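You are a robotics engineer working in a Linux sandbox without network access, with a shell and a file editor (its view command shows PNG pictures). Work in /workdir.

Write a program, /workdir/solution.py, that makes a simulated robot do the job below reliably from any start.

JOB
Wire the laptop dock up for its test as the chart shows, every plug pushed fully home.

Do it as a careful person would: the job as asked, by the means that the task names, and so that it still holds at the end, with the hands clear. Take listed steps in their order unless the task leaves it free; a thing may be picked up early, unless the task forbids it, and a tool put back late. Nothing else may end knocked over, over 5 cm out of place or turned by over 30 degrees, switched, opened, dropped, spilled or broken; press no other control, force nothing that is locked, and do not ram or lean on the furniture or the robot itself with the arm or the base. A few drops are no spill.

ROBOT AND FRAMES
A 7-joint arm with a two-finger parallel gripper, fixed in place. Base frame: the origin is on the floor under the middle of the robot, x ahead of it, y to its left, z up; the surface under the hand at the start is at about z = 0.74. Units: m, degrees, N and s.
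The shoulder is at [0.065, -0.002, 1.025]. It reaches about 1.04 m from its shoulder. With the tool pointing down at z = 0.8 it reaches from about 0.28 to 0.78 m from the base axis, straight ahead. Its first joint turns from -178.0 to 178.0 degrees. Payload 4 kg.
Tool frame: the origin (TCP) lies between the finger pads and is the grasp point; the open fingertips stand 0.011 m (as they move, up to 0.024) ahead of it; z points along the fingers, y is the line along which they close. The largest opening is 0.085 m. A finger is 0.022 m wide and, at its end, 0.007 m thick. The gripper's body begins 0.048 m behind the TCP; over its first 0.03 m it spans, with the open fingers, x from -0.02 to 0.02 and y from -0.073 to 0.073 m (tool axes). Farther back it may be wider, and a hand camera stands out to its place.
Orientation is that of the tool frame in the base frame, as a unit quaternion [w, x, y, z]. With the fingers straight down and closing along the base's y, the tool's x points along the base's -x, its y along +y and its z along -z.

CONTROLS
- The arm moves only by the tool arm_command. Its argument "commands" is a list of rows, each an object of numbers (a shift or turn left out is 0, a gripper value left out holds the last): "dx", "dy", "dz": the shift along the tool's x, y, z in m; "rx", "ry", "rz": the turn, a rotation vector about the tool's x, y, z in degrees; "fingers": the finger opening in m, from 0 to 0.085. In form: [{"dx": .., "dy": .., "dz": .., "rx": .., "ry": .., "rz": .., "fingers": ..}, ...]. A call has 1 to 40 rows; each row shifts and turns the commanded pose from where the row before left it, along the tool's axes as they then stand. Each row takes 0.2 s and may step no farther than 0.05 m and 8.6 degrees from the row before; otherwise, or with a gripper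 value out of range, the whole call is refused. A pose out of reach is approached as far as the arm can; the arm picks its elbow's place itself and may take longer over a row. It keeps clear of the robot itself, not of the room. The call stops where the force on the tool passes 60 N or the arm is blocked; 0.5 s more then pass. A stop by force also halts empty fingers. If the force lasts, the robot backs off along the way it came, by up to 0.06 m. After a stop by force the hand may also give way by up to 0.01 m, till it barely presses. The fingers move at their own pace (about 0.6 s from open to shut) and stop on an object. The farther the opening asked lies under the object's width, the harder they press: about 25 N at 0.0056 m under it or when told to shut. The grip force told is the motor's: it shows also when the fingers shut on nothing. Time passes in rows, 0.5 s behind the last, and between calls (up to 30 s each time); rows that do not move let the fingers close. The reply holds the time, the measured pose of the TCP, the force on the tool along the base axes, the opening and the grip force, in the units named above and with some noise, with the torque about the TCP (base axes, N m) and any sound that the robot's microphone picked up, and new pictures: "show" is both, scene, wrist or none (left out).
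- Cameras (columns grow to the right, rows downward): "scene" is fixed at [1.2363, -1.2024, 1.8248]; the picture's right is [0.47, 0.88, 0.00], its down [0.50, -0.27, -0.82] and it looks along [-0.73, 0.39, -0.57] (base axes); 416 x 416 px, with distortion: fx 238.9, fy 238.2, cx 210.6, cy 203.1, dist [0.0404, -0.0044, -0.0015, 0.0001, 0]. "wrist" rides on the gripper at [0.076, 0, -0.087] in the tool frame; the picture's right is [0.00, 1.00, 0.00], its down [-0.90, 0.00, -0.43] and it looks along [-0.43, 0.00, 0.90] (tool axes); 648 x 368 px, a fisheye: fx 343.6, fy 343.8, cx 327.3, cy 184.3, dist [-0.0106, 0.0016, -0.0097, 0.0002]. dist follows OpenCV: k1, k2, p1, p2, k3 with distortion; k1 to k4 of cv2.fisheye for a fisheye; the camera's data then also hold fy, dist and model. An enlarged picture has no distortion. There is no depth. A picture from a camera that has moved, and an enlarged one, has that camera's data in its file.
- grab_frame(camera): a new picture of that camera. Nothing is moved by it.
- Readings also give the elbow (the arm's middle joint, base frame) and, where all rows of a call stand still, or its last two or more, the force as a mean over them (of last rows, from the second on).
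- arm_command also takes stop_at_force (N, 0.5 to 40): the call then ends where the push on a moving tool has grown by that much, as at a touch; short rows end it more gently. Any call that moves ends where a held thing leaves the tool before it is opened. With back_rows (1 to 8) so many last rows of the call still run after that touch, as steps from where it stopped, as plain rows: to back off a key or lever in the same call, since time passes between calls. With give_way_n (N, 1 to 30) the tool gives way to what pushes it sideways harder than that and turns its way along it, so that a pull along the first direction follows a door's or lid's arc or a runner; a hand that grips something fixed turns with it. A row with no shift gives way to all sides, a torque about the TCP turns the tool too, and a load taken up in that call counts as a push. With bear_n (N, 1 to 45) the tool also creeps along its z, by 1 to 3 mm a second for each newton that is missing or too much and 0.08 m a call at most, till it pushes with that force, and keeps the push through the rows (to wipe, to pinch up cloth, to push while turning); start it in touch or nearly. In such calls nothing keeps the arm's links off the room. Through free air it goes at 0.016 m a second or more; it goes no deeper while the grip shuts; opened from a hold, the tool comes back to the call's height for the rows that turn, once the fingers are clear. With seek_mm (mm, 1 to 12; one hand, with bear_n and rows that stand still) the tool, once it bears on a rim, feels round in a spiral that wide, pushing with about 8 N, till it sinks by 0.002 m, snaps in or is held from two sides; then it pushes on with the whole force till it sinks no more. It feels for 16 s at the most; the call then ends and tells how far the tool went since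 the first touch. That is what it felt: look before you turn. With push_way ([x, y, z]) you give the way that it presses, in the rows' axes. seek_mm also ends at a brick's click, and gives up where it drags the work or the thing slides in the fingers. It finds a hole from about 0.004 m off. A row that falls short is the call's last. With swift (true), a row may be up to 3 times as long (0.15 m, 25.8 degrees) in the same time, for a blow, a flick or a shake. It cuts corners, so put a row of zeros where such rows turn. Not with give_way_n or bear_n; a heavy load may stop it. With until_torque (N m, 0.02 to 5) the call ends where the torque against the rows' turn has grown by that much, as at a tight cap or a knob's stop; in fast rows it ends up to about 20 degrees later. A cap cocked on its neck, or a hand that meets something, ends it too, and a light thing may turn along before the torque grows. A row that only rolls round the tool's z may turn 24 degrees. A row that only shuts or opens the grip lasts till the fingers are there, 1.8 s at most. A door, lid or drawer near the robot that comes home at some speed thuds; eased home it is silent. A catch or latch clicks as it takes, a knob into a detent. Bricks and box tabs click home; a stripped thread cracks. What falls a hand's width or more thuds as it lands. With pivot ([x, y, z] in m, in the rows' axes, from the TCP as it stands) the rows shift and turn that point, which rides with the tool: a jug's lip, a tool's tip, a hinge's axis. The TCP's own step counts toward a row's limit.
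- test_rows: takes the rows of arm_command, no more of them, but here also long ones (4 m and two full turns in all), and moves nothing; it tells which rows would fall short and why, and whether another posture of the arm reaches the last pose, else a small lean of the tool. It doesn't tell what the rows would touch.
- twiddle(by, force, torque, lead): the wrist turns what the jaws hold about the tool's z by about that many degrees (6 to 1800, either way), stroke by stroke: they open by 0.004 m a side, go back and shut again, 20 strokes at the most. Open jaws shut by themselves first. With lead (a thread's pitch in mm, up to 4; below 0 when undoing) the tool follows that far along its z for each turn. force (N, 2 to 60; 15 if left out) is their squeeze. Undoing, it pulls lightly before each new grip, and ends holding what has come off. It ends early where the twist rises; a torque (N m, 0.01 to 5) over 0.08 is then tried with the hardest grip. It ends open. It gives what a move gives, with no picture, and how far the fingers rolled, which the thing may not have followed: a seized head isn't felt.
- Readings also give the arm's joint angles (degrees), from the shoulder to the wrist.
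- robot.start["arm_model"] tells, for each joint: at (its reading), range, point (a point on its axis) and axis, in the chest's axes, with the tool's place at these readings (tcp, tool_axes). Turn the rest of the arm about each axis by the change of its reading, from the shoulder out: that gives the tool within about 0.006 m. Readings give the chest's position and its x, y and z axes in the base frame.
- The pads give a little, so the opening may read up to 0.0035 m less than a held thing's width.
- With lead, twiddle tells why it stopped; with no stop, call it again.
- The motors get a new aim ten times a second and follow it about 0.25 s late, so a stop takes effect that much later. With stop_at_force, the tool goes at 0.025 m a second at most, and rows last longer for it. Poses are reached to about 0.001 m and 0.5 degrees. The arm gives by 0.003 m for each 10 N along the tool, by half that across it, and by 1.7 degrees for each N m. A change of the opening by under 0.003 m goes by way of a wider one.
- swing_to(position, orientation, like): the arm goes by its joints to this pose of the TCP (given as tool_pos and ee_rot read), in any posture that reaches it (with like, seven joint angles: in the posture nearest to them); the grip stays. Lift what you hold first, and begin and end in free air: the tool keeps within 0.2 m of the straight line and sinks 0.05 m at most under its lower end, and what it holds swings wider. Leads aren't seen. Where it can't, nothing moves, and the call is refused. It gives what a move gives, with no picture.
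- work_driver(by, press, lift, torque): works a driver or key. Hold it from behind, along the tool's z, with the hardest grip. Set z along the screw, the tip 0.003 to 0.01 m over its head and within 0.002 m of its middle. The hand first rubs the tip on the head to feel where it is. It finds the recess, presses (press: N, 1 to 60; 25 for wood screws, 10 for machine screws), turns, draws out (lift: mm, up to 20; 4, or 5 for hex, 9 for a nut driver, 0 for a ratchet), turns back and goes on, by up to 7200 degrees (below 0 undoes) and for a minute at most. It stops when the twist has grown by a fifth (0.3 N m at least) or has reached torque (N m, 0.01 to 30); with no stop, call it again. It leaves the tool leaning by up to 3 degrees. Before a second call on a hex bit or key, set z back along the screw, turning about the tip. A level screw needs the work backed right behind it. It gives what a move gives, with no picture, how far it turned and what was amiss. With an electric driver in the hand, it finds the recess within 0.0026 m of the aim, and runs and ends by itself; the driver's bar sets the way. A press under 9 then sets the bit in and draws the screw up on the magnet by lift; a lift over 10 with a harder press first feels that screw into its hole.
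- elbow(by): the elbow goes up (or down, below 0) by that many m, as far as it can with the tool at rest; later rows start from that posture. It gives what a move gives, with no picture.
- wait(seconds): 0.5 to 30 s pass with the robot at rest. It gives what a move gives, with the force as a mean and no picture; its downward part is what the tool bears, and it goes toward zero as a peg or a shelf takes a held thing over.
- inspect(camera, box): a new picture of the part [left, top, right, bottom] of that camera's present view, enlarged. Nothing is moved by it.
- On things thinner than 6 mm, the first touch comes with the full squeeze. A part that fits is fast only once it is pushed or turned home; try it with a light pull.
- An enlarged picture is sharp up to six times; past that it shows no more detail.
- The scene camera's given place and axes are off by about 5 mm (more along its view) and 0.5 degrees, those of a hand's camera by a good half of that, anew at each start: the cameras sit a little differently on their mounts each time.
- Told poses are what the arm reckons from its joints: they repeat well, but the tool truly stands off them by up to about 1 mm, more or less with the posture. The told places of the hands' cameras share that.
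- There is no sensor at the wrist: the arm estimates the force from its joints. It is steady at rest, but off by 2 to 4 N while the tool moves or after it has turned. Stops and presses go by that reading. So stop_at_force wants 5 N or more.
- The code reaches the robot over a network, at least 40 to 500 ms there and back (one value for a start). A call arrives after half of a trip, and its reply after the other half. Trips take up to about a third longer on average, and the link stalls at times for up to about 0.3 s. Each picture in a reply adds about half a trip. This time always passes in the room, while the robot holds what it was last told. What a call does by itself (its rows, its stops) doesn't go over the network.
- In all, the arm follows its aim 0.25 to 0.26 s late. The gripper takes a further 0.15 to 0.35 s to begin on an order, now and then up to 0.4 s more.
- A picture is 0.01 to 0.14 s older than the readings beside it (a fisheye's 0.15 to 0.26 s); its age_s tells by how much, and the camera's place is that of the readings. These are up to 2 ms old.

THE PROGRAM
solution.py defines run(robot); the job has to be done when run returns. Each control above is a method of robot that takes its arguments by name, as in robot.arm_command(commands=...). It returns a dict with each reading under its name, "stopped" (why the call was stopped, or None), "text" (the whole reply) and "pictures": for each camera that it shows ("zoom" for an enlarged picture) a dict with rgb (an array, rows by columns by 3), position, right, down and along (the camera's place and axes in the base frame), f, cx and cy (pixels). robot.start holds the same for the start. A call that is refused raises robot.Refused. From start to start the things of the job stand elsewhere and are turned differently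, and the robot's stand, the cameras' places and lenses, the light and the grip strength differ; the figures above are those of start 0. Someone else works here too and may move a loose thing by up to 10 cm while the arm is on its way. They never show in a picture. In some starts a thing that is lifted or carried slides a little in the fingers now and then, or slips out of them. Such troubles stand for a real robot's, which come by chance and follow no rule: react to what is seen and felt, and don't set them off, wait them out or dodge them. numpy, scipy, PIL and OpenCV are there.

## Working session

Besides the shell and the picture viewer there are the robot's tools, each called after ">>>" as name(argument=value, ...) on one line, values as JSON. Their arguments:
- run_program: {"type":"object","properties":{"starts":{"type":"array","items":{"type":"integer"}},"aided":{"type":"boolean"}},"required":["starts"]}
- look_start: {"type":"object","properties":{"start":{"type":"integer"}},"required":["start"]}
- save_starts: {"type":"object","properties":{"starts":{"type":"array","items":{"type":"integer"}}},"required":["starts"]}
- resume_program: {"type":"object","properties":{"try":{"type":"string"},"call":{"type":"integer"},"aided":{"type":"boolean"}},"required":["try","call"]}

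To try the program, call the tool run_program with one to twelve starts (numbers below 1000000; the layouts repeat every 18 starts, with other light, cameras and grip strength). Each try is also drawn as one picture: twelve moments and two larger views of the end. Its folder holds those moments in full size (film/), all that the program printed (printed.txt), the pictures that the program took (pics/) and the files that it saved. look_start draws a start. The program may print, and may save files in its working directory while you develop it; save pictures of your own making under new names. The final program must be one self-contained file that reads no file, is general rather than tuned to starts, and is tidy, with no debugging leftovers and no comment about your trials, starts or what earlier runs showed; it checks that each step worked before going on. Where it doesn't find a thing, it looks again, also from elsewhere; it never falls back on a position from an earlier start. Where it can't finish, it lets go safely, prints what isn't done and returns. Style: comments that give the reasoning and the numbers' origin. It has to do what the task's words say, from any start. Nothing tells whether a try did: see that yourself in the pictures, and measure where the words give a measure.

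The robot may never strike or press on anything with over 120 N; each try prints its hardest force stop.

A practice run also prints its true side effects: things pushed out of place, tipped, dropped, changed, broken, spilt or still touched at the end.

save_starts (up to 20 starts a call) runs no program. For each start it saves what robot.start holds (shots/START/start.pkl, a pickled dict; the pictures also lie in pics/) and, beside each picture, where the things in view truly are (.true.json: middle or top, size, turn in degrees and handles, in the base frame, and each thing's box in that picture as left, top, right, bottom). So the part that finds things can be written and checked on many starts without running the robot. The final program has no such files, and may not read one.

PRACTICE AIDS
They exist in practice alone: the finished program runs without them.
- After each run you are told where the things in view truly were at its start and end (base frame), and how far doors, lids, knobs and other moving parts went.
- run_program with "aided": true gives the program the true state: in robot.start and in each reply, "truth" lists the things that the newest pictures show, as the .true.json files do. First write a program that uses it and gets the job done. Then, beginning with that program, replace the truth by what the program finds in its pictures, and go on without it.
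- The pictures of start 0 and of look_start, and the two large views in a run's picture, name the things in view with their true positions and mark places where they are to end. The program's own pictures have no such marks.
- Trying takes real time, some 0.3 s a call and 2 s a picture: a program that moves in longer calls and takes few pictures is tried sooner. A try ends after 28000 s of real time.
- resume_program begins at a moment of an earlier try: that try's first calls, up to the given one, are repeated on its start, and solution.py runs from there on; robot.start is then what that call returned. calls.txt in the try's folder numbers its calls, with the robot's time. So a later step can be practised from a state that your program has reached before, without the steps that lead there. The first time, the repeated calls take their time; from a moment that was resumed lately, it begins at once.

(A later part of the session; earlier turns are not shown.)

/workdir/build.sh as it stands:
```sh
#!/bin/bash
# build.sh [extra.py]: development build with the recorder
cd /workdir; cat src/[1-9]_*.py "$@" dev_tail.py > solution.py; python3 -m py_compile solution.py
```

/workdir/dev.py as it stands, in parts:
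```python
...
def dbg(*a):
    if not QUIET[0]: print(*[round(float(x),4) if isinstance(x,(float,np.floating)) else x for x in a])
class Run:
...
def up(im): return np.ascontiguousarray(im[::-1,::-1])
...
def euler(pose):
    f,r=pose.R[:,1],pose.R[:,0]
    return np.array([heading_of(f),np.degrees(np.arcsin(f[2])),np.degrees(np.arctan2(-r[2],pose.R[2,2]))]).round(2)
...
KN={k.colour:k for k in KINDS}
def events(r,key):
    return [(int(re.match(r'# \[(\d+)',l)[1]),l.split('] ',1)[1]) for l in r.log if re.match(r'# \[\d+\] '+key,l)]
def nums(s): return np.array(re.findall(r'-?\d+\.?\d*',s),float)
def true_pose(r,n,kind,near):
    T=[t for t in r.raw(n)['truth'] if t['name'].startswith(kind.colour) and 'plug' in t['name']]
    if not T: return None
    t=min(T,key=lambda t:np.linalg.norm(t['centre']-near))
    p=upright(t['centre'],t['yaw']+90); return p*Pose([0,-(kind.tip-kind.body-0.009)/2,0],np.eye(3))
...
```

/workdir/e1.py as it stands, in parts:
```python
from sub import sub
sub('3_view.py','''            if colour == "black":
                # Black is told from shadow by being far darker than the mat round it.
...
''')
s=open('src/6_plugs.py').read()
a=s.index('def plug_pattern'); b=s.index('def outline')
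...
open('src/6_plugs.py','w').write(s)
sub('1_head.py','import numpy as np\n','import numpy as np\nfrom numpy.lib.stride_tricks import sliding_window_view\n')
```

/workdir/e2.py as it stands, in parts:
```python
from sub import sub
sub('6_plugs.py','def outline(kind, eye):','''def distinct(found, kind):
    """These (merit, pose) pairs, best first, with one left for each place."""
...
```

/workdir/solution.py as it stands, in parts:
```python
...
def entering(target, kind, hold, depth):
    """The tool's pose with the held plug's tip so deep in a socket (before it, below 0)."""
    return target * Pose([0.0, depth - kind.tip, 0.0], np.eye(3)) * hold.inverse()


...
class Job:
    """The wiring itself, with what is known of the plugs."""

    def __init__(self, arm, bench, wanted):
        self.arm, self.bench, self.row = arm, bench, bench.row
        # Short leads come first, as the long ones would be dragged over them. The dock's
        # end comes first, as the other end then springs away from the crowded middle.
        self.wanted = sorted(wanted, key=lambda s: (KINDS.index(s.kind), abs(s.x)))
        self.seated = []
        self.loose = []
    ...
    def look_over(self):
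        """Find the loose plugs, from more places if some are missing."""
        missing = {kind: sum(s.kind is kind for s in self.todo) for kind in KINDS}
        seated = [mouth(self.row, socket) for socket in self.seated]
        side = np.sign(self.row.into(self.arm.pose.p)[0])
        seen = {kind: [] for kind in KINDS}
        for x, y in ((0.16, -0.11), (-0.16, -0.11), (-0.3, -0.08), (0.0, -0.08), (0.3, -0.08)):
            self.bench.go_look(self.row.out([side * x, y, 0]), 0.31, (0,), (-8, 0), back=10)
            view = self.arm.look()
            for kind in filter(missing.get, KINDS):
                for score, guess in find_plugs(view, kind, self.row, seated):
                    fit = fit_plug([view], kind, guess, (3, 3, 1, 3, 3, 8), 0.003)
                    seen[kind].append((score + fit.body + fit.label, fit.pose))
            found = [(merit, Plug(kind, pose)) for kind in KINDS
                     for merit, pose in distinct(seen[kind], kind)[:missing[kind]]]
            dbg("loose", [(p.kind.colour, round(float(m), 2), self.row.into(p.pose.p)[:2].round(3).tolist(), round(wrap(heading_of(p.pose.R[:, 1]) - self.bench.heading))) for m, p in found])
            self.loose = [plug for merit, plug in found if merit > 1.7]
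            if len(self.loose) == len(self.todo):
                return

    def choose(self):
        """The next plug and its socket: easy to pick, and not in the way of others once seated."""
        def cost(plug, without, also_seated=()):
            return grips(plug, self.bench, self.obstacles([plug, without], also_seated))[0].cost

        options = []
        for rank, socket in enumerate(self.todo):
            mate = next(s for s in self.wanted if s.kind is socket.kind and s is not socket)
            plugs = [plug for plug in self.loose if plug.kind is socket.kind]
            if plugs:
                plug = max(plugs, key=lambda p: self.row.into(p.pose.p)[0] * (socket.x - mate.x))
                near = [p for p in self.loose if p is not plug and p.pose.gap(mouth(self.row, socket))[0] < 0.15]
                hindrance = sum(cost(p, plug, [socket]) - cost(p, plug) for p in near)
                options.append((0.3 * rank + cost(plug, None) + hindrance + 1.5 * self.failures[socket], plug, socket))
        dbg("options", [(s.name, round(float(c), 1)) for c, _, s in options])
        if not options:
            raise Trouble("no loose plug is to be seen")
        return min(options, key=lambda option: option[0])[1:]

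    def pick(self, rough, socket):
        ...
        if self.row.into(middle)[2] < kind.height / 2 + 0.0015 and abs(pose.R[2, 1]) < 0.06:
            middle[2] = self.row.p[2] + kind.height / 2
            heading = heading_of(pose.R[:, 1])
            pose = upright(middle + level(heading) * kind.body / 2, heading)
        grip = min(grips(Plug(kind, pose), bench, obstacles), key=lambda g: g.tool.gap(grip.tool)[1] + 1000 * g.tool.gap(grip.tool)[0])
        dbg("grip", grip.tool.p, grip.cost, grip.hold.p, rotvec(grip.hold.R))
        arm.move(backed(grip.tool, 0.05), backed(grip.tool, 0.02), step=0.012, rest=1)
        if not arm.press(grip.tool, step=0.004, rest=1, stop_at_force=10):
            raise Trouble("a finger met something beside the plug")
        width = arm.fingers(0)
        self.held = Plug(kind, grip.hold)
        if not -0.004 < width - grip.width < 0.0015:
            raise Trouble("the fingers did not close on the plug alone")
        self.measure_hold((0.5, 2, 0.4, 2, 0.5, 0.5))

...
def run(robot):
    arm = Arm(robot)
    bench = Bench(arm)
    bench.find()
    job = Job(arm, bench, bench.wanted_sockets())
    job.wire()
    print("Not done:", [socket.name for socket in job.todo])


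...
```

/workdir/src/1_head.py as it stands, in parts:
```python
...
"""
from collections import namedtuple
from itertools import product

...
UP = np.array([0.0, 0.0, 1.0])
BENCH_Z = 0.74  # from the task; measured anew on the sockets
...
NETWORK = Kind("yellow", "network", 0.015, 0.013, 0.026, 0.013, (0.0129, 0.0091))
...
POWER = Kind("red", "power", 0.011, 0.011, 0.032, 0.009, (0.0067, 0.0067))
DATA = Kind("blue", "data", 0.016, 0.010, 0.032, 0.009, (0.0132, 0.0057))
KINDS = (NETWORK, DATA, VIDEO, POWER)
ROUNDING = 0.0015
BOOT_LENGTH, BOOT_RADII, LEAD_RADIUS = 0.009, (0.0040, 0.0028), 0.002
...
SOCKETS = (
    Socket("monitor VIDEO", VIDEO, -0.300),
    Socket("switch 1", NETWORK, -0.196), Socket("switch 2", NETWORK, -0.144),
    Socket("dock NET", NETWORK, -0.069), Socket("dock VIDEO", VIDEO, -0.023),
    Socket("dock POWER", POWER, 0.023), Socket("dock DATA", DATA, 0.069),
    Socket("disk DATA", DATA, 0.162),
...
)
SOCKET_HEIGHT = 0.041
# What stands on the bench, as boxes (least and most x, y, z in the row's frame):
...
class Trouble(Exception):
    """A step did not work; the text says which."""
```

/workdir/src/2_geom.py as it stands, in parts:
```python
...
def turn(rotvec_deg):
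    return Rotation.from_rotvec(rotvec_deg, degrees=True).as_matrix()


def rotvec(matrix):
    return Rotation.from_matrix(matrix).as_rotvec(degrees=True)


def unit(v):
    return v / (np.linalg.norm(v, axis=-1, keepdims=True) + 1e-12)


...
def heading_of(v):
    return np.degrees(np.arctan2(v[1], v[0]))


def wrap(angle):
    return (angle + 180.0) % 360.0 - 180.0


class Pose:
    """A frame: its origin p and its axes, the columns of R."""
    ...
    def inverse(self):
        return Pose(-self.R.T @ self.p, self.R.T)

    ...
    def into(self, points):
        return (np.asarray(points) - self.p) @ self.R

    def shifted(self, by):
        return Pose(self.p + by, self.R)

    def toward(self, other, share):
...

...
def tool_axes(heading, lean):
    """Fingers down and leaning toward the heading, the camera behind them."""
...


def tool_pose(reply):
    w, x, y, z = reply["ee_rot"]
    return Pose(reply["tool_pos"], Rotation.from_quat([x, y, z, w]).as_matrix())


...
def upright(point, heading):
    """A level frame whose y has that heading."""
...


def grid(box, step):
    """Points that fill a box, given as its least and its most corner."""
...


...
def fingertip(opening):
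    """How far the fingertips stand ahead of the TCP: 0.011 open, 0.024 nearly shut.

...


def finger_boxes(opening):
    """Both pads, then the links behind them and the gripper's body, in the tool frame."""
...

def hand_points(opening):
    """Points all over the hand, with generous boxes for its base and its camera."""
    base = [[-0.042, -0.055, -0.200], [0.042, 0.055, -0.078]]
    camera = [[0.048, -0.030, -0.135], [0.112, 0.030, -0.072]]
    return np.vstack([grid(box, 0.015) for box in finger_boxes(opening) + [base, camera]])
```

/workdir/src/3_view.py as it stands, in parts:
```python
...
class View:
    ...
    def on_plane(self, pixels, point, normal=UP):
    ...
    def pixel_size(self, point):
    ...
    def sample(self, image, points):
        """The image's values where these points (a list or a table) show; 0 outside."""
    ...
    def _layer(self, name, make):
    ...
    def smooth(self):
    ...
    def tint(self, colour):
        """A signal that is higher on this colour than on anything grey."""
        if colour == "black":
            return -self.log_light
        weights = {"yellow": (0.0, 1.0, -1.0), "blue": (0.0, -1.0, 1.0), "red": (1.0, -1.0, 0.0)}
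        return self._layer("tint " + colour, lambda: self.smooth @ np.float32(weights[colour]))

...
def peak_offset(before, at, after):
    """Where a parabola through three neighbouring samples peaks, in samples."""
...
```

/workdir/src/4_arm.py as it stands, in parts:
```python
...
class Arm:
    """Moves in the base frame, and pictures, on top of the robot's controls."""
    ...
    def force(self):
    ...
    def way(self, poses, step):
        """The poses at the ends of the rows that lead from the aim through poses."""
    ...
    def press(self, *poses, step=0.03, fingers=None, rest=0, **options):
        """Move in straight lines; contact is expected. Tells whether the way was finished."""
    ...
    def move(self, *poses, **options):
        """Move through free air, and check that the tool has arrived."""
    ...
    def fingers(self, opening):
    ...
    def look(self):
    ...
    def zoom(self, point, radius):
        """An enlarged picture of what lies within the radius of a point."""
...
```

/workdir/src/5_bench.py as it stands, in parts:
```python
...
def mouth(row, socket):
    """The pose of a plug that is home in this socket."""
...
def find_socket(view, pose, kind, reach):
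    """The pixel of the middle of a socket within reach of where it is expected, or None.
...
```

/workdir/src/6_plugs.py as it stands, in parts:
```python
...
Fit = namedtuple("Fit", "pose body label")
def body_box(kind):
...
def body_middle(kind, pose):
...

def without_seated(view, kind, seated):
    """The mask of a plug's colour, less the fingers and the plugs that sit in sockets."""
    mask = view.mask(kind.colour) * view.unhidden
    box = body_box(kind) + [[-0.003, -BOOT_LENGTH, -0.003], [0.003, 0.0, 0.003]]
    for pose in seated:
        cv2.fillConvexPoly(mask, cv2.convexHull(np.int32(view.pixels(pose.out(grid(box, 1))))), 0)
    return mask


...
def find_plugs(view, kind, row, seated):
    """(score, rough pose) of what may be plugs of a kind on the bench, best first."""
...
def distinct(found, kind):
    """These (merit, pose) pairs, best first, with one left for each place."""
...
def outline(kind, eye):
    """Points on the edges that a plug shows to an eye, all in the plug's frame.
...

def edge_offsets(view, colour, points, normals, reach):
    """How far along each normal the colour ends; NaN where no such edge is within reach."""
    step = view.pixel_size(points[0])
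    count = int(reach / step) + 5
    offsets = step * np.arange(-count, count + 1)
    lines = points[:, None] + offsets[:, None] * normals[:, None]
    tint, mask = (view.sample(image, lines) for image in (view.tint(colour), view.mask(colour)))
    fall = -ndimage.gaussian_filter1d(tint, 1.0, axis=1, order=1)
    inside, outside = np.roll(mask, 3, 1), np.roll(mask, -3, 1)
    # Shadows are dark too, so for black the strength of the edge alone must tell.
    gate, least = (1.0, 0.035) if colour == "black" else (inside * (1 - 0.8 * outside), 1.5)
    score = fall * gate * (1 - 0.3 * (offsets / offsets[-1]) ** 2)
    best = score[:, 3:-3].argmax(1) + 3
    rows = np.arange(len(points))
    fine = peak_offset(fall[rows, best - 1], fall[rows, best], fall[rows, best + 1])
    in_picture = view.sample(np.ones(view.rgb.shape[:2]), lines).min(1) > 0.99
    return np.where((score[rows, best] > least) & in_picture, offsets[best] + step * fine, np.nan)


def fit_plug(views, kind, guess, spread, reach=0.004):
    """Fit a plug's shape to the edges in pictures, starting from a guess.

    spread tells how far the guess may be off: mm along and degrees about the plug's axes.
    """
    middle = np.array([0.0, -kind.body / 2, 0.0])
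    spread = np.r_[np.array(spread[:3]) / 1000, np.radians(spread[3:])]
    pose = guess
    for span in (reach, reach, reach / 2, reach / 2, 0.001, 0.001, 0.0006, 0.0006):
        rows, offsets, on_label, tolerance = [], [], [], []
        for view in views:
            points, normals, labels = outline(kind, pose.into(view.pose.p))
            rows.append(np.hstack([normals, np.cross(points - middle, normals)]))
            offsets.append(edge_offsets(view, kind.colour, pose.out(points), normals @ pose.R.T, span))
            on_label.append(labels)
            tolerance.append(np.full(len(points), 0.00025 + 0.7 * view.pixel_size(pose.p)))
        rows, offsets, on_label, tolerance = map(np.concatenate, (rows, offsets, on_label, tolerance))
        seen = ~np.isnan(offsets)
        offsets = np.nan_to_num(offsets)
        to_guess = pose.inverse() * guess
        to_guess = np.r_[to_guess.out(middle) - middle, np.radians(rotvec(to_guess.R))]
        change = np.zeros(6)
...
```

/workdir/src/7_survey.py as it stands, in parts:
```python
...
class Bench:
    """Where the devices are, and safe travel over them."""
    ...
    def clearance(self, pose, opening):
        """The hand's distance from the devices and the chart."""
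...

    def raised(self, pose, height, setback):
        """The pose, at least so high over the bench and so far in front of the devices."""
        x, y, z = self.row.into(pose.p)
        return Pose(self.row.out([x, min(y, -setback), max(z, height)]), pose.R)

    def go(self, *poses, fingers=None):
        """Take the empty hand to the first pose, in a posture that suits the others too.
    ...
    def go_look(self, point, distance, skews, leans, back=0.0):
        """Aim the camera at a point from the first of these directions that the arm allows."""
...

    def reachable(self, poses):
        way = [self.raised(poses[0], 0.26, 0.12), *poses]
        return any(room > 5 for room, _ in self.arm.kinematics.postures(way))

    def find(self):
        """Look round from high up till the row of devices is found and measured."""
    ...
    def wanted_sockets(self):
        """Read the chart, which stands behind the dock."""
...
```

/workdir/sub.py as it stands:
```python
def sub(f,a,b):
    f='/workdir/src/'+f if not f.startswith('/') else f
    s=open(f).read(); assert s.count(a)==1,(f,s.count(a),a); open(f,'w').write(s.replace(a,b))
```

View /workdir/v/a.png

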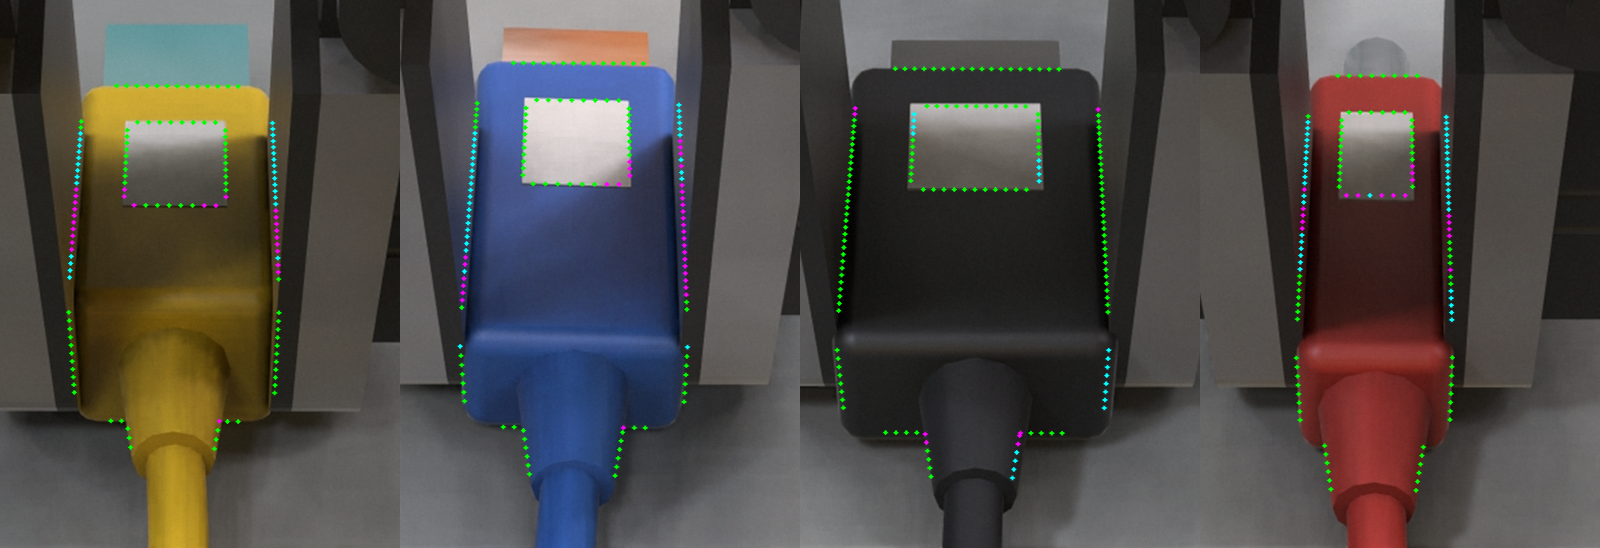

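```bash
cd /workdir && cat > e3.py <<'EOF'
from sub import sub
sub('1_head.py','SOCKET_HEIGHT = 0.041','SOCKET_HEIGHT = 0.0418')
sub('3_view.py','''        if colour == "black":
            return -self.log_light
''','''        if colour == "black":  # also high on any strong colour, as against white
            return self._layer("tint black", lambda: -self.smooth.min(2))
''')
s=open('src/6_plugs.py').read()
a=s.index('def edge_offsets')
s=s[:a]+'''def edge_offsets(view, colour, points, normals, reach):
    """How far along each normal the colour ends; NaN where no such edge is within reach."""
    step = view.pixel_size(points[0])
    count = int(reach / step) + 5
    offsets = step * np.arange(-count, count + 1)
    lines = points[:, None] + offsets[:, None] * normals[:, None]
    tint = view.sample(view.tint(colour), lines)
    fall = -ndimage.gaussian_filter1d(tint, 1.0, axis=1, order=1)
    if colour == "black":  # shadows are dark too, so the relative step alone must tell
        score = 45 * fall / (12 - tint)
    else:
        mask = view.sample(view.mask(colour), lines)
        score = fall * np.roll(mask, 3, 1) * (1 - 0.8 * np.roll(mask, -3, 1))
    best = (score * (1 - 0.3 * (offsets / offsets[-1]) ** 2))[:, 3:-3].argmax(1) + 3
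    rows = np.arange(len(points))
    strong = score[rows, best] > 1.5  # grey levels for each pixel: above the grain
    best += fall[rows[:, None], best[:, None] + np.arange(-2, 3)].argmax(1) - 2
    fine = peak_offset(fall[rows, best - 1], fall[rows, best], fall[rows, best + 1])
    in_picture = view.sample(np.ones(view.rgb.shape[:2]), lines).min(1) > 0.99
    return np.where(strong & in_picture, offsets[best] + step * fine, np.nan)


def fit_plug(views, kind, guess, spread, reach=0.004, held=False):
    """Fit a plug's shape to the edges in pictures, starting from a guess.

    spread tells how far the guess may be off: mm along and degrees about the plug's axes.
    The sides of a held plug are left out, since they fade into the pads' shadow.
    """
    middle = np.array([0.0, -kind.body / 2, 0.0])
    spread = np.r_[np.array(spread[:3]) / 1000, np.radians(spread[3:])]
    pose = guess
    for span in (reach, reach, reach / 2, reach / 2, 0.001, 0.001, 0.0006, 0.0006):
        edges = []
        for view in views:
            points, normals, labels = outline(kind, pose.into(view.pose.p))
            clamped = held & (np.abs(points[:, 0]) > kind.width / 2 - 0.001)
            for colour, part in ((kind.colour, ~labels & ~clamped), ("black", labels)):
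                if part.any():
                    at, out = points[part], normals[part]
                    edges.append((np.hstack([out, np.cross(at - middle, out)]), labels[part],
                                  edge_offsets(view, colour, pose.out(at), out @ pose.R.T, span),
                                  np.full(len(at), 0.00025 + 0.7 * view.pixel_size(pose.p))))
        rows, on_label, offsets, tolerance = map(np.concatenate, zip(*edges))
        seen = ~np.isnan(offsets)
        offsets = np.nan_to_num(offsets)
        to_guess = pose.inverse() * guess
        to_guess = np.r_[to_guess.out(middle) - middle, np.radians(rotvec(to_guess.R))]
        change = np.zeros(6)
        for _ in range(5):  # edges that belong to something else lose their weight
            misfit = offsets - rows @ change
            weights = seen / (1 + (4 * misfit / span) ** 2) ** 2 / (tolerance + span / 4) ** 2
            change = np.linalg.solve(rows.T * weights @ rows + np.diag(spread ** -2),
                                     rows.T * weights @ offsets + to_guess / spread ** 2)
        pose = nudged(kind, pose, change[:3], np.degrees(change[3:]))
    good = seen & (np.abs(misfit) < tolerance)
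    return Fit(pose, good[~on_label].mean(), good[on_label].mean() if on_label.any() else 0.0)


def best_fit(views, kind, guesses, spread, **options):
    """The best of the fits from several guesses; a convincing one ends the search."""
    fits = []
    for guess in guesses:
        fits.append(fit_plug(views, kind, guess, spread, **options))
        if min(fits[-1].body, fits[-1].label) > 0.75:
            break
    return max(fits, key=lambda fit: fit.body + fit.label)


'''
open('src/6_plugs.py','w').write(s)
sub('6_plugs.py','def without_seated','''def nudged(kind, pose, shift, angles):
    """A plug's pose, shifted along its own axes and turned about the middle of its body."""
    middle, R = np.array([0.0, -kind.body / 2, 0.0]), turn(angles)
    return pose * Pose(shift + middle - R @ middle, R)


def without_seated''')
EOF
python3 e3.py; cat > t5.py <<'EOF'
from dev import *
S={k.colour:[] for k in KINDS}
for d in sorted(glob.glob('runs/008*')):
    r=Run(d); r.row.p[2]-=0.0008; H=events(r,'hold'); A=events(r,'above')
    for n,l in events(r,'close'):
        kind=KN[l.split()[1]]; x=nums(l); pose=Pose(x[:3],r.row.R@turn(x[6:9]))
        h=[m for m,_ in H if m==n+4]
        if not h or abs(x[7])>8: continue
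        a=max(m for m,_ in A if m<n)
        f0=fit_plug([r.view(a),r.view(n)],kind,pose,(4,4,3,6,6,10),0.003); pose=f0.pose
        m=r.row.into(body_middle(kind,pose))
        v=r.view(h[0]); v2=r.view(h[0]+2)
        g=Pose([*pose.p[:2],r.row.p[2]+kind.height/2],upright(pose.p,heading_of(-v.tool.R[:,0])).R)
        f=fit_plug([v],kind,g,(2,5,5,5,1,1),held=True)
        c=g.inverse()*f.pose
        g2=v2.tool*v.tool.inverse()*g
        f2=fit_plug([v2],kind,g2,(2,5,5,5,1,1),held=True); c2=g2.inverse()*f2.pose
        S[kind.colour].append([1000*(m[2]-kind.height/2),euler(pose)[1],f0.body,f0.label,*(c.p*1000)[1:],rotvec(c.R)[0],f.body,f.label,*(c2.p*1000)[1:],rotvec(c2.R)[0],f2.body,f2.label])
np.set_printoptions(precision=2)
print('z pitch body label | y z pitch body label | y z pitch body label')
for k,v in S.items(): v=np.array(v); print(k,len(v)); print(v.mean(0)); print(v.std(0)); print(v.min(0))
EOF
python3 t5.py; python3 t3.py | tail -6
```

```text
z pitch body label | y z pitch body label | y z pitch body label
yellow 6
[ 0.03 -0.69  0.95  0.95 -1.    0.52 -0.98  0.83  1.   -0.99  0.47 -1.11  0.85  1.  ]
[0.52 1.54 0.02 0.08 0.36 0.17 0.68 0.01 0.   0.31 0.18 0.62 0.03 0.  ]
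[-0.72 -3.08  0.91  0.79 -1.5   0.36 -2.49  0.83  1.   -1.48  0.21 -2.47  0.83  1.  ]
blue 8
[-0.08  1.1   0.91  0.87 -1.05  0.68 -0.85  0.86  0.99 -0.67  0.31 -1.59  0.99  0.96]
[0.64 1.94 0.09 0.16 0.38 0.24 0.4  0.06 0.02 0.32 0.23 0.21 0.02 0.06]
[-1.43 -0.44  0.75  0.5  -1.49  0.35 -1.75  0.79  0.95 -1.05 -0.09 -1.88  0.94  0.82]
black 8
[ 0.04 -0.5   0.88  0.91 -1.14  0.65 -1.45  0.88  1.   -0.31 -0.07 -2.    0.94  0.97]
[0.93 2.35 0.1  0.1  0.42 0.27 0.75 0.11 0.   0.76 0.4  0.36 0.07 0.05]
[-0.99 -4.12  0.71  0.75 -1.8   0.4  -2.79  0.67  1.   -1.34 -0.62 -2.7   0.82  0.84]
red 8
[-0.58  2.08  0.96  0.89 -1.42  0.73 -0.67  1.    1.   -1.38  0.71 -0.48  1.    1.  ]
[0.62 1.99 0.07 0.12 0.19 0.14 0.14 0.   0.   0.3  0.2  0.54 0.   0.  ]
[-1.31 -0.26  0.79  0.66 -1.66  0.54 -0.81  1.    1.   -1.83  0.35 -0.9   1.    1.  ]
18  yel: T110/80/68 T88/57/100 blu: T119/91/100 T116/60/100 bla: T101/92/100 x80/17/2 x80/30/0 x72/17/32 x65/0/16 red: T113/71/100 T103/57/91 x64/13/32 x53/9/38
19  yel: T114/95/100 T109/68/100 blu: T115/50/100 x56/10/5 bla: T115/100/100 T108/100/100 x89/3/16 x80/28/0 x60/10/5 red: T107/50/100 x59/22/3
19  yel: T105/75/71 blu: T116/82/100 T115/52/100 bla: T93/73/100 x77/28/0 x72/13/9 x72/26/16 x63/9/9 red: T115/51/100 T113/54/100 x60/32/6
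t9  yel: T110/66/71 T107/85/100 blu: T109/41/100 bla: T109/100/100 T102/98/100 x94/28/0 x90/27/5 x74/8/2 red: T109/59/100 x65/21/0 x63/27/0 x62/15/0
t9  yel: T103/77/68 blu: T117/87/100 T116/59/100 bla: T100/100/100 x81/39/0 x78/27/0 x78/9/7 x72/10/5 red: T116/48/100 T109/53/100 x62/16/0 x50/9/6
0.9312500953674316
```

```bash
cd /workdir && cat > src/8_grips.py <<'EOF'
# ---------------------------------------------------------------- choosing a grip

Plug = namedtuple("Plug", "kind pose")
# The tool's pose, the fingers' opening and the plug's width between them, the plug's pose in
# the tool once the pads have squared it, and a cost that counts in mm of things in the way.
Grip = namedtuple("Grip", "tool opening width hold cost")


def quarter_turns(pose):
    """A plug's roll about its own axis, to the nearest 90 degrees; 0 is label up."""
    return 90 * round(np.degrees(np.arctan2(-pose.R[2, 0], pose.R[2, 2])) / 90)


def rolled(pose, angle):
    return pose * Pose(np.zeros(3), turn([0.0, angle, 0.0]))


def backed(tool, distance):
    """The tool drawn back along its fingers, the way that it comes and goes."""
    return tool.shifted(-distance * tool.R[:, 2])


def plug_points(plug, lead_length):
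    """Points on a plug and on the straight start of its lead, and how firm each is."""
    body = grid(body_box(plug.kind), 0.006)
    behind = np.arange(0.0, BOOT_LENGTH + lead_length, 0.004)
    tail = np.outer(plug.kind.body + behind, [0.0, -1.0, 0.0])
    firmness = np.r_[np.ones(len(body)), np.interp(behind, [BOOT_LENGTH, 0.03, 0.08], [1, 0.3, 0.1])]
    return plug.pose.out(np.vstack([body, tail])), firmness


def crowding(tool, opening, obstacles):
    """How many mm the worst of these points stands in the hand's way, with 2 mm to spare."""
    worst = 0.0
    boxes = np.array(finger_boxes(opening))[:, :, None]
    for points, firmness in obstacles:
        local = tool.into(points)
        depth = np.minimum(local - boxes[:, 0], boxes[:, 1] - local).min(2).max(0) + 0.002
        worst = max(worst, 1000 * (depth * firmness).max())
    return worst


def grips(plug, bench, obstacles, shallow=False):
    """Ways to take a plug by its sides, best first.

    A lean of 12 degrees keeps the hand off the devices and leaves much pad on the plug;
    a hand that leans back is only good for turning a plug round. The fingers end 5 mm
    behind the body's front, or farther back where that is crowded. They reach nearly
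    to the plug's underside; a shallow grip leaves room under them for a stray lead.
    """
    kind, ahead, roll = plug.kind, plug.pose.R[:, 1], quarter_turns(plug.pose)
    width, height = (kind.height, kind.width) if roll % 180 else (kind.width, kind.height)
    side = unit(np.cross(ahead, UP))
    squared = Pose(plug.pose.p, np.column_stack([side, ahead, np.cross(side, ahead)]))
    breadth = np.ptp(plug.pose.out(grid(body_box(kind), 1)) @ side)
    reach = height / 2 - (0.005 if shallow else 0.0015)
    leans = ((12, 0), (20, 0.5), (28, 1.5), (4, -0.5 if shallow else 2), (-10, 4))
    found = []
    for (lean, dislike), back in product(leans, (0.0, 0.005, 0.011)):
        R = tool_axes(90, lean)
        past_axis = (reach - 0.011 * abs(R[2, 0])) / -R[2, 2]  # the lower corner is 11 mm aside
        planned = Pose([0.0, -0.0165 - back, 0.0] + (past_axis - fingertip(width)) * R[:, 2], R)
        tool = bench.off_the_mat(squared * planned, width)
        crowded, opening = min((crowding(tool, breadth + 2 * gap, obstacles) + tight, breadth + 2 * gap)
                               for gap, tight in ((0.0045, 0.0), (0.0025, 0.5)))
        cost = dislike + 130 * back + crowded + 20 * (bench.clearance(tool, opening) < 0.002)
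        found.append(Grip(tool, opening, width, tool.inverse() * rolled(squared, roll), cost))
    return sorted(found, key=lambda grip: grip.cost)


EOF
cat > src/9_job.py <<'EOF'
# ---------------------------------------------------------------- the job

class Job:
    """The wiring itself, with what is known of the plugs."""

    ROUNDS = 32  # eight plugs, and room for mishaps

    def __init__(self, arm, bench, wanted):
        self.arm, self.bench, self.row = arm, bench, bench.row
        # Short leads come first, as the long ones would be dragged over them. The dock's
        # end comes first, as the other end then springs away from the crowded middle.
        self.wanted = sorted(wanted, key=lambda s: (KINDS.index(s.kind), abs(s.x)))
        self.seated = []  # sockets in which a plug was seen to be home
        self.loose = []  # plugs that were seen on the bench
        self.mistaken = []  # places at which a closer look showed no plug
        self.held = None  # the plug in the fingers, with its pose in the tool frame
        self.failures = Counter()

    @property
    def todo(self):
        return [socket for socket in self.wanted if socket not in self.seated]

    @property
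    def seats(self):
        return [mouth(self.row, socket) for socket in self.seated]

    def obstacles(self, without=(), also_seated=()):
        seated = [Plug(s.kind, mouth(self.row, s)) for s in [*self.seated, *also_seated]]
        return ([plug_points(plug, 0.07) for plug in seated]
                + [plug_points(plug, 0.02) for plug in self.loose if plug not in without])

    # ---- finding and choosing

    def look_over(self):
        """Find the loose plugs, from more places if some are missing."""
        missing = Counter(socket.kind for socket in self.todo)
        here = self.row.into(self.arm.pose.p)[0]
        side = np.sign(min(self.todo, key=lambda socket: abs(socket.x - here)).x)
        seen = {kind: [] for kind in missing}
        for x, y in ((0.16, -0.11), (-0.16, -0.11), (-0.3, -0.08), (0.0, -0.08), (0.3, -0.08)):
            self.bench.look_down(self.row.out([side * x, y, 0.0]), 0.31)
            view = self.arm.look()
            for kind in missing:
                for score, guess in find_plugs(view, kind, self.row, self.seats):
                    fit = fit_plug(view, kind, guess, (3, 3, 1, 4, 8, 8), 0.003)
                    doubts = sum(np.linalg.norm(fit.pose.p - place) < 0.015 for place in self.mistaken)
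                    seen[kind].append((score + fit.body + fit.label - 0.2 * doubts, fit.pose))
            found = [(merit, Plug(kind, pose)) for kind in missing
                     for merit, pose in distinct(seen[kind], kind)[:missing[kind]]]
            dbg("loose", [(p.kind.colour, round(float(m), 2), self.row.into(p.pose.p)[:2].round(3).tolist(), round(wrap(heading_of(p.pose.R[:, 1]) - self.bench.heading))) for m, p in found])
            # A plug that lies flat reaches a merit of 2 to 3, leads and shadows 1.5 at most.
            self.loose = [plug for merit, plug in found if merit > 1.7]
            if len(self.loose) == len(self.todo):
                return
        self.loose = self.loose or [plug for _, plug in found]

    def choose(self):
        """The next plug and its socket: easy to pick, and not in the way of others once seated."""
        def cost(plug, gone, also_seated=()):
            return grips(plug, self.bench, self.obstacles([plug, gone], also_seated))[0].cost

        options = []
        for rank, socket in enumerate(self.todo):
            mate = next(s for s in self.wanted if s.kind is socket.kind and s is not socket)
            outward = np.sign(socket.x - mate.x) * self.row.R[:, 0]
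            plugs = [plug for plug in self.loose if plug.kind is socket.kind]
            if not plugs:
                continue
            plug = max(plugs, key=lambda p: p.pose.p @ outward)  # so that the ends do not cross
            total = 0.3 * rank + 1.5 * self.failures[socket] + cost(plug, None)
            for other in self.loose:
                if other is not plug and other.pose.gap(mouth(self.row, socket))[0] < 0.15:
                    total += cost(other, plug, [socket]) - cost(other, plug)
            if mate in self.todo:
                total += 3 * (socket.kind in (NETWORK, DATA) and abs(mate.x) < abs(socket.x))
                halfway = mouth(self.row, socket).toward(mouth(self.row, mate), 0.5)
                total += 8 * (len(plugs) == 1 and (plug.pose.p - halfway.p) @ outward < 0)
            options.append((total, plug, socket))
        dbg("options", [(s.name, round(float(c), 1)) for c, _, s in options])
        if not options:
            raise Trouble("no loose plug is to be seen")
        return min(options, key=lambda option: option[0])[1:]

    def examine(self, rough):
        """Measure a loose plug in a close picture; from both sides too, if no label shows."""
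        kind, middle, fits = rough.kind, body_middle(*rough), []
        for aside in (0.0, 0.12, -0.12):
            if aside:
                self.bench.look_down(middle + aside * rough.pose.R[:, 0], 0.25)
            view = self.arm.zoom(middle, 0.045)
            starts = [rough.pose] + [pose for _, pose in find_plugs(view, kind, self.row, self.seats)[:2]]
            fit = best_fit(view, kind, ways_to_lie(kind, starts), (4, 4, 4, 6, 10, 10))
            dbg("close", kind.colour, fit.pose.p, self.row.into(body_middle(kind, fit.pose)), rotvec(self.row.R.T @ fit.pose.R), fit.body, fit.label)
            fits.append(fit._replace(pose=rested(kind, fit.pose, view.pose.p, self.row.p[2])))
            if min(fit.body, fit.label) > 0.5:
                break
        fit = max(fits, key=lambda f: f.body + f.label)
        if fit.body < 0.45 or any(fit.pose.gap(seat)[0] < 0.008 for seat in self.seats):
            self.mistaken.append(rough.pose.p)
            raise Trouble("the plug is not where it seemed to be")
        return Plug(kind, fit.pose)

    # ---- picking up and putting down

    def hover(self, plug, socket, obstacles):
        """Bring the open fingers over a plug, in a posture that also reaches its socket."""
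        for grip in grips(plug, self.bench, obstacles, shallow=self.failures[socket] % 3 == 2):
            upright_hold = rolled(grip.hold, -quarter_turns(plug.pose))
            poses = [backed(grip.tool, 0.07), grip.tool, mouth(self.row, socket) * upright_hold.inverse()]
            if grip.cost < 20 and self.bench.reachable(poses):
                far, angle = self.arm.aim.gap(poses[0])
                if far < 0.03 and angle < 20:
                    self.arm.move(poses[0], step=0.012, fingers=grip.opening)
                else:
                    self.bench.go(*poses, fingers=grip.opening)
                return grip
        raise Trouble("the hand cannot get at the plug")

    def take(self, kind, grip):
        """Lower the hovering fingers round a plug and shut them."""
        arm = self.arm
        dbg("grip", grip.tool.p, grip.cost, grip.opening, grip.hold.p, np.degrees(np.arccos(-grip.tool.R[2, 2])))
        if not arm.press(grip.tool, step=0.005, rest=1, stop_at_force=10):
            arm.fingers(grip.opening + 0.012)  # this sweeps aside what is in the way
            raise Trouble("a finger met something beside the plug")
        # The pads give, so the opening reads up to 3.5 mm under the plug's width.
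        if not -0.0036 < arm.fingers(0.0) - grip.width < 0.0015:
            arm.fingers(grip.opening + 0.012)
            raise Trouble("the fingers did not shut on the plug alone")
        self.held = Plug(kind, grip.hold)

    def pick(self, rough, socket):
        obstacles = self.obstacles([rough])
        self.loose.remove(rough)
        self.hover(rough, socket, obstacles)
        self.take(rough.kind, self.hover(self.examine(rough), socket, obstacles))
        self.arm.move(backed(self.arm.aim, 0.055), step=0.012)  # higher than the seated plugs

    def let_go(self):
        """Open just enough to miss the neighbouring plugs, and draw back."""
        self.arm.fingers(self.arm.opening + 0.009)
        self.held = None
        self.arm.move(backed(self.arm.aim, 0.05), step=0.012)

    def put_down(self, socket):
        """Lay the held plug on a free place before its socket, turning its label upward.

        Rolled by 60 degrees, a plug that was on its side tips the rest of the way.
        """
        arm, (kind, hold) = self.arm, self.held
        others = np.vstack([[self.row.p + UP]] + [points for points, _ in self.obstacles()])
        places = self.row.out([[socket.x + x, y, kind.height / 2]
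                               for y in (-0.06, -0.09, -0.12) for x in (0.0, -0.03, 0.03)])
        place = max(places, key=lambda p: min(0.035, np.hypot(*(others - p)[:, :2].T).min()))
        roll = quarter_turns(arm.aim * hold)
        R = rolled(self.row, -np.clip(roll, -60, 60)).R @ tool_axes(90, lean_of(arm.aim))
        down = self.bench.off_the_mat(Pose(place - R @ hold.p, R), arm.opening)
        arm.move(self.bench.raised(arm.aim, 0.08, 0.05), self.bench.raised(down, 0.08, 0.05), step=0.012)
        arm.press(down, step=0.005, stop_at_force=8)
        self.let_go()

    # ---- plugging in

    def entering(self, target, depth):
        """The tool's pose with the held plug's tip so deep in a socket (before it, below 0)."""
        kind, hold = self.held
        roll = quarter_turns(self.arm.aim * hold)
        tool = rolled(target, roll) * hold.inverse()
        turned = roll and kind is not POWER  # the round power tip goes in any way up
        if turned or not -5 < lean_of(tool) < 45 or not self.bench.clearance(tool, self.arm.opening):
            raise Trouble("the plug sits badly in the fingers")
        return tool.shifted((depth - kind.tip) * target.R[:, 1])

    def sight(self, socket):
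        """Measure the held plug and its socket in one picture, so that common errors cancel."""
        (kind, hold), target = self.held, mouth(self.row, socket)
        view = self.arm.zoom((self.arm.pose * hold).out([0.0, -0.003, 0.0]), 0.032)
        guesses = [nudged(kind, view.tool * hold, [0.0, slid, 0.0], [tipped, 0.0, 0.0])
                   for tipped, slid in product((0, 15, -15), (0.0, -0.006, 0.006, -0.012))]
        fit = best_fit(view, kind, guesses, (2, 4, 4, 5, 1, 1), held=True)
        dbg("hold", kind.colour, ((view.tool * hold).inverse() * fit.pose).p * 1000, rotvec(((view.tool * hold).inverse() * fit.pose).R), fit.body, fit.label)
        if fit.body + fit.label < 0.9:
            raise Trouble("the plug cannot be made out in the fingers")
        self.held = Plug(kind, view.tool.inverse() * fit.pose)
        pixel = find_socket(view, target, kind, 0.003)
        dbg("socket", None if pixel is None else target.into(view.on_plane(pixel, target.p, target.R[:, 1])) * 1000)
        return target if pixel is None else Pose(view.on_plane(pixel, target.p, target.R[:, 1]), target.R)

    def push(self, target, depth):
        """Aim the tip so deep, and tell how deep it got.

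        The arm yields by about 1 mm for each 2 N, so aiming deeper sets the force.
        """
        self.arm.press(self.entering(target, depth), step=0.0015, rest=2, stop_at_force=35)
        dbg("push", depth, target.into((self.arm.pose * self.held.pose).p) * 1000 + [0, 1000 * self.held.kind.tip, 0], -self.arm.force @ target.R, self.arm.heard.split())
        return target.into((self.arm.pose * self.held.pose).p)[1] + self.held.kind.tip

    def push_home(self, target):
        """Push with some 16 N, and harder only if the latch, which takes 11 N, has not snapped."""
        for beyond in (0.008, 0.012, 0.016):
            self.push(target, self.held.kind.tip + beyond)
            if "snap" in self.arm.heard:
                break
        self.arm.press(self.arm.pose, step=0.003)  # ease off, or the freed hand would jump ahead
        self.let_go()

    def insert(self, socket):
        """Carry the held plug to its socket, feel it in and push it home."""
        arm, target = self.arm, mouth(self.row, socket)
        arm.move(backed(self.entering(target, -0.02), 0.02), step=0.012)
        arm.heard = ""
        # The picture tells left and right well, so after a miss it is the height that is varied.
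        for rise in (0.0, 0.0, 0.0015, -0.0015):
            arm.move(self.entering(target, -0.02), step=0.008, rest=2)
            target = self.sight(socket).shifted(rise * UP)
            arm.move(self.entering(target, -0.012), self.entering(target, -0.003), step=0.005)
            if self.push(target, 0.006) > 0.0015:
                return self.push_home(target)
        arm.move(self.entering(target, -0.02), step=0.008)
        raise Trouble("the plug does not find its way in")

    def is_home(self, socket):
        """Look whether a plug is fully home here; one that stands out is pushed again."""
        kind, target = socket.kind, mouth(self.row, socket)
        guesses = [target.shifted(-out * target.R[:, 1]) for out in (0.0, 0.005, 0.01)]
        for pushes in range(3):
            self.bench.look_down(body_middle(kind, target), 0.22)
            view = self.arm.zoom(body_middle(kind, target), 0.04)
            fit = best_fit(view, kind, guesses, (1, 5, 0.5, 2, 2, 2))
            gap = -target.into(fit.pose.p)[1]
            dbg("seat", socket.name, target.into(fit.pose.p) * 1000, fit.body, fit.label)
            # A latched plug shows no gap; one that is not latched stands out by 3 mm or more.
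            if fit.body < 0.5 or gap < 0.0012 or gap > kind.tip or pushes == 2:
                return fit.body >= 0.5 and gap < 0.0012
            self.take(kind, self.hover(Plug(kind, fit.pose), socket, self.obstacles()))
            self.arm.heard = ""
            self.push_home(target)

    # ---- the whole

    def guarded(self, step, socket, *arguments):
        """Do a step. After trouble, say what it was and end with an empty hand."""
        try:
            return step(*arguments)
        except Trouble as trouble:
            print(f"{socket.name if socket else 'Looking for plugs'}: {trouble}.")
            dbg("TROUBLE", socket and socket.name, trouble)
            self.failures[socket] += 1
        try:
            if self.held and self.arm.opening > 0.006:
                self.put_down(socket)
            else:
                self.let_go()
        except Trouble as trouble:
            print(f"While letting go: {trouble}.")
            self.let_go()

    def next_plug(self):
        self.look_over()
        return self.choose()

    def plug_in(self, plug, socket):
        self.pick(plug, socket)
        self.insert(socket)

    def wire(self):
        for _ in range(self.ROUNDS):
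            plug, socket = self.guarded(self.next_plug, None) or (None, None)
            if socket:
                self.guarded(self.plug_in, socket, plug, socket)
            self.check([socket] if socket else self.todo)
            if not self.todo:  # later work may have tugged at earlier plugs
                self.check(sorted(self.wanted, key=lambda s: s.x))
            if not self.todo:
                return

    def check(self, sockets):
        for socket in sockets:
            self.seated = [s for s in self.seated if s is not socket]
            if self.guarded(self.is_home, socket, socket):
                self.seated.append(socket)


def run(robot):
    arm = Arm(robot)
    bench, job = Bench(arm), None
    try:
        bench.find()
        job = Job(arm, bench, bench.wanted_sockets())
        job.wire()
    except (Trouble, robot.Refused) as trouble:
        print(f"Stopped: {trouble}.")
    if arm.opening < 0.03:  # let go of whatever is held, gently and where it is
        arm.fingers(arm.opening + 0.009)
    arm.press(arm.aim.shifted(max(0.0, BENCH_Z + 0.2 - arm.aim.p[2]) * UP), step=0.015)
    if job and not job.todo:
        print("All eight plugs are home.")
    else:
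        print("Not done:", ", ".join(socket.name for socket in job.todo) if job else "all plugs")
EOF
cat > e4.py <<'EOF'
from sub import sub
sub('1_head.py','import namedtuple','import Counter, namedtuple')
sub('2_geom.py','def tool_pose(reply):','''def lean_of(tool):
    return -np.degrees(np.arcsin(tool.R[2, 0]))


def tool_pose(reply):''')
sub('2_geom.py','''def hand_points(opening):''','''@lru_cache(maxsize=64)
def hand_points(opening):''')
sub('1_head.py','from itertools','from functools import lru_cache\nfrom itertools')
sub('7_survey.py','''    def raised(self''','''    def off_the_mat(self, pose, opening):
        """The pose, lifted if need be so that the hand stays just over the bench."""
        lowest = self.row.into(pose.out(hand_points(opening)))[:, 2].min()
        return pose.shifted(max(0.0, 0.0015 - lowest) * UP)

    def raised(self''')
sub('7_survey.py','''    def reachable(self''','''    def look_down(self, point, distance):
        self.go_look(point, distance, (0, 20, -20), (-8, 0, 8, 16), back=10)

    def reachable(self''')
s=open('src/6_plugs.py').read()
a=s.index('def fit_plug')
s=s[:a]+'''def fit_plug(view, kind, guess, spread, reach=0.004, held=False):
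    """Fit a plug's shape to the edges in a picture, starting from a guess.

    spread tells how far the guess may be off: mm along and degrees about the plug's axes.
    The sides of a held plug are left out, since they fade into the pads' shadow.
    """
    middle = np.array([0.0, -kind.body / 2, 0.0])
    spread = np.r_[np.array(spread[:3]) / 1000, np.radians(spread[3:])]
    tolerance = 0.00025 + 0.7 * view.pixel_size(guess.p)
    pose = guess
    for span in (reach, reach, reach / 2, reach / 2, 0.001, 0.001, 0.0006, 0.0006):
        edges = outline(kind, pose.into(view.pose.p))
        clamped = held & (np.abs(edges[0][:, 0]) > kind.width / 2 - 0.001)
        points, normals, on_label = (part[~clamped] for part in edges)
        offsets = np.where(on_label, *[
            edge_offsets(view, colour, pose.out(points), normals @ pose.R.T, span)
            for colour in ("black", kind.colour)])
        seen, offsets = ~np.isnan(offsets), np.nan_to_num(offsets)
        rows = np.hstack([normals, np.cross(points - middle, normals)])
        to_guess = pose.inverse() * guess
        to_guess = np.r_[to_guess.out(middle) - middle, np.radians(rotvec(to_guess.R))]
        change = np.zeros(6)
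        for _ in range(5):  # edges that belong to something else lose their weight
            misfit = offsets - rows @ change
            weights = seen / (1 + (4 * misfit / span) ** 2) ** 2 / (tolerance + span / 4) ** 2
            change = np.linalg.solve(rows.T * weights @ rows + np.diag(spread ** -2),
                                     rows.T * weights @ offsets + to_guess / spread ** 2)
        pose = nudged(kind, pose, change[:3], np.degrees(change[3:]))
    good = seen & (np.abs(misfit) < tolerance)
    # A label that faces away tells nothing: it ranks between one found and one missed.
    return Fit(pose, good[~on_label].mean(), good[on_label].mean() if on_label.any() else 0.45)


def best_fit(view, kind, guesses, spread, held=False):
    """The best of the fits from several guesses; a convincing one ends the search."""
    fits = []
    for guess in guesses:
        fits.append(fit_plug(view, kind, guess, spread, held=held))
        if min(fits[-1].body, fits[-1].label) > 0.8:
            break
    return max(fits, key=lambda fit: fit.body + fit.label)


def ways_to_lie(kind, poses):
    """Guesses for a loose plug: flat, rolled by its lead's twist, propped up, or tipped over."""
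    tilts = ((0, 0), (0, 25), (0, -25), (-20, 0), (20, 0), (-40, 0), (0, 55), (0, -55),
             (0, 90), (0, -90), (0, 180))
    return [nudged(kind, pose, np.zeros(3), [*tilt, 0]) for tilt in tilts for pose in poses]


def rested(kind, pose, eye, floor):
    """A plug's pose, slid along the line of sight onto the bench unless it is well above it.

    One picture tells the distance only by the plug's size, to some 2 mm.
    """
    lowest = pose.out(grid(body_box(kind) + [[ROUNDING], [-ROUNDING]], 1))[:, 2].min() - ROUNDING
    sight = pose.p - eye
    return pose.shifted(sight * (floor - lowest) / sight[2]) if lowest < floor + 0.004 else pose


'''
open('src/6_plugs.py','w').write(s)
EOF
python3 e4.py; ./build.sh; cat > t6.py <<'EOF'
from dev import *
import time
S={k.colour:[] for k in KINDS}; G=[]
for d in sorted(glob.glob('runs/008*')):
    r=Run(d); r.row.p[2]-=0.0008
    for n,l in events(r,'close'):
        kind=KN[l.split()[1]]; x=nums(l); pose=Pose(x[:3],r.row.R@turn(x[6:9]))
        g=upright([*pose.p[:2]+np.random.randn(2)*0.0015,r.row.p[2]+kind.height/2],euler(pose)[0]+3*np.random.randn())
        v=r.view(n); t0=time.time()
        st=[g]+[p for _,p in find_plugs(v,kind,r.row,[])[:2]]
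        f=best_fit(v,kind,ways_to_lie(kind,st),(4,4,4,6,10,10)); p=rested(kind,f.pose,v.pose.p,r.row.p[2])
        t=true_pose(r,n,kind,pose.p)
        S[kind.colour].append([1000*(r.row.into(body_middle(kind,f.pose))[2]-kind.height/2),*(t.into(body_middle(kind,p))*1000+[0,kind.body*500,0]),wrap(euler(p)[0]-euler(t)[0]),*euler(p)[1:],f.body,f.label,len(st),time.time()-t0])
    for n,l in events(r,'seat'):
        so=next(s for s in SOCKETS if s.name in l); t=mouth(r.row,so)
        f=best_fit(r.view(n),so.kind,[t.shifted(-o*t.R[:,1]) for o in (0,0.005,0.01)],(1,5,0.5,2,2,2)); G.append([*t.into(f.pose.p)*1000,f.body,f.label])
np.set_printoptions(precision=2)
for k,v in list(S.items())+[('seat',G)]: v=np.array(v); print(k,len(v)); print(v.mean(0)); print(v.max(0)); print(v.min(0))
EOF
python3 t6.py
```

```text
yellow 9
[-0.55 -0.51 -0.23 -0.72  0.07 -0.52 -3.46  1.    1.    2.    0.3 ]
[ 0.56  0.21  0.3   0.29  0.43 -0.08 10.07  1.    1.    2.    0.35]
[ -1.27  -1.73  -1.06  -1.99  -0.57  -2.62 -20.62   0.96   1.     2.     0.27]
blue 10
[-1.02 -0.4  -0.12 -0.84 -0.06 -0.2  -0.65  0.99  1.    2.    0.29]
[-0.05  0.96  0.97 -0.26  0.36  0.12  0.18  1.    1.    2.    0.33]
[-1.79 -2.04 -1.15 -1.43 -0.38 -0.57 -6.58  0.94  1.    2.    0.26]
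black 8
[-1.49 -0.63  0.17 -0.3   0.16 -0.78  0.07  0.97  1.    2.    0.42]
[-0.84  0.48  1.51  0.25  0.64  0.17  0.28  0.99  1.    2.    0.44]
[-1.84 -1.83 -0.55 -0.79 -0.14 -3.2  -0.06  0.93  1.    2.    0.38]
red 9
[-1.15 -0.38 -0.35 -0.29  0.08  0.11 -0.07  1.    1.    2.    0.27]
[-0.8   0.64  0.3   0.28  0.56  0.24  0.14  1.    1.    2.    0.29]
[-1.46 -1.88 -1.07 -0.79 -0.47 -0.03 -0.24  1.    1.    2.    0.25]
seat 32
[-0.18  0.11 -0.05  0.94  1.  ]
[0.46 1.34 0.21 1.   1.  ]
[-0.98 -0.75 -0.36  0.8   1.  ]
```

```bash
cd /workdir && sed -i 's/gap < 0.0012/gap < 0.0015/g' src/9_job.py && ./build.sh
```

```text
(no output)
```

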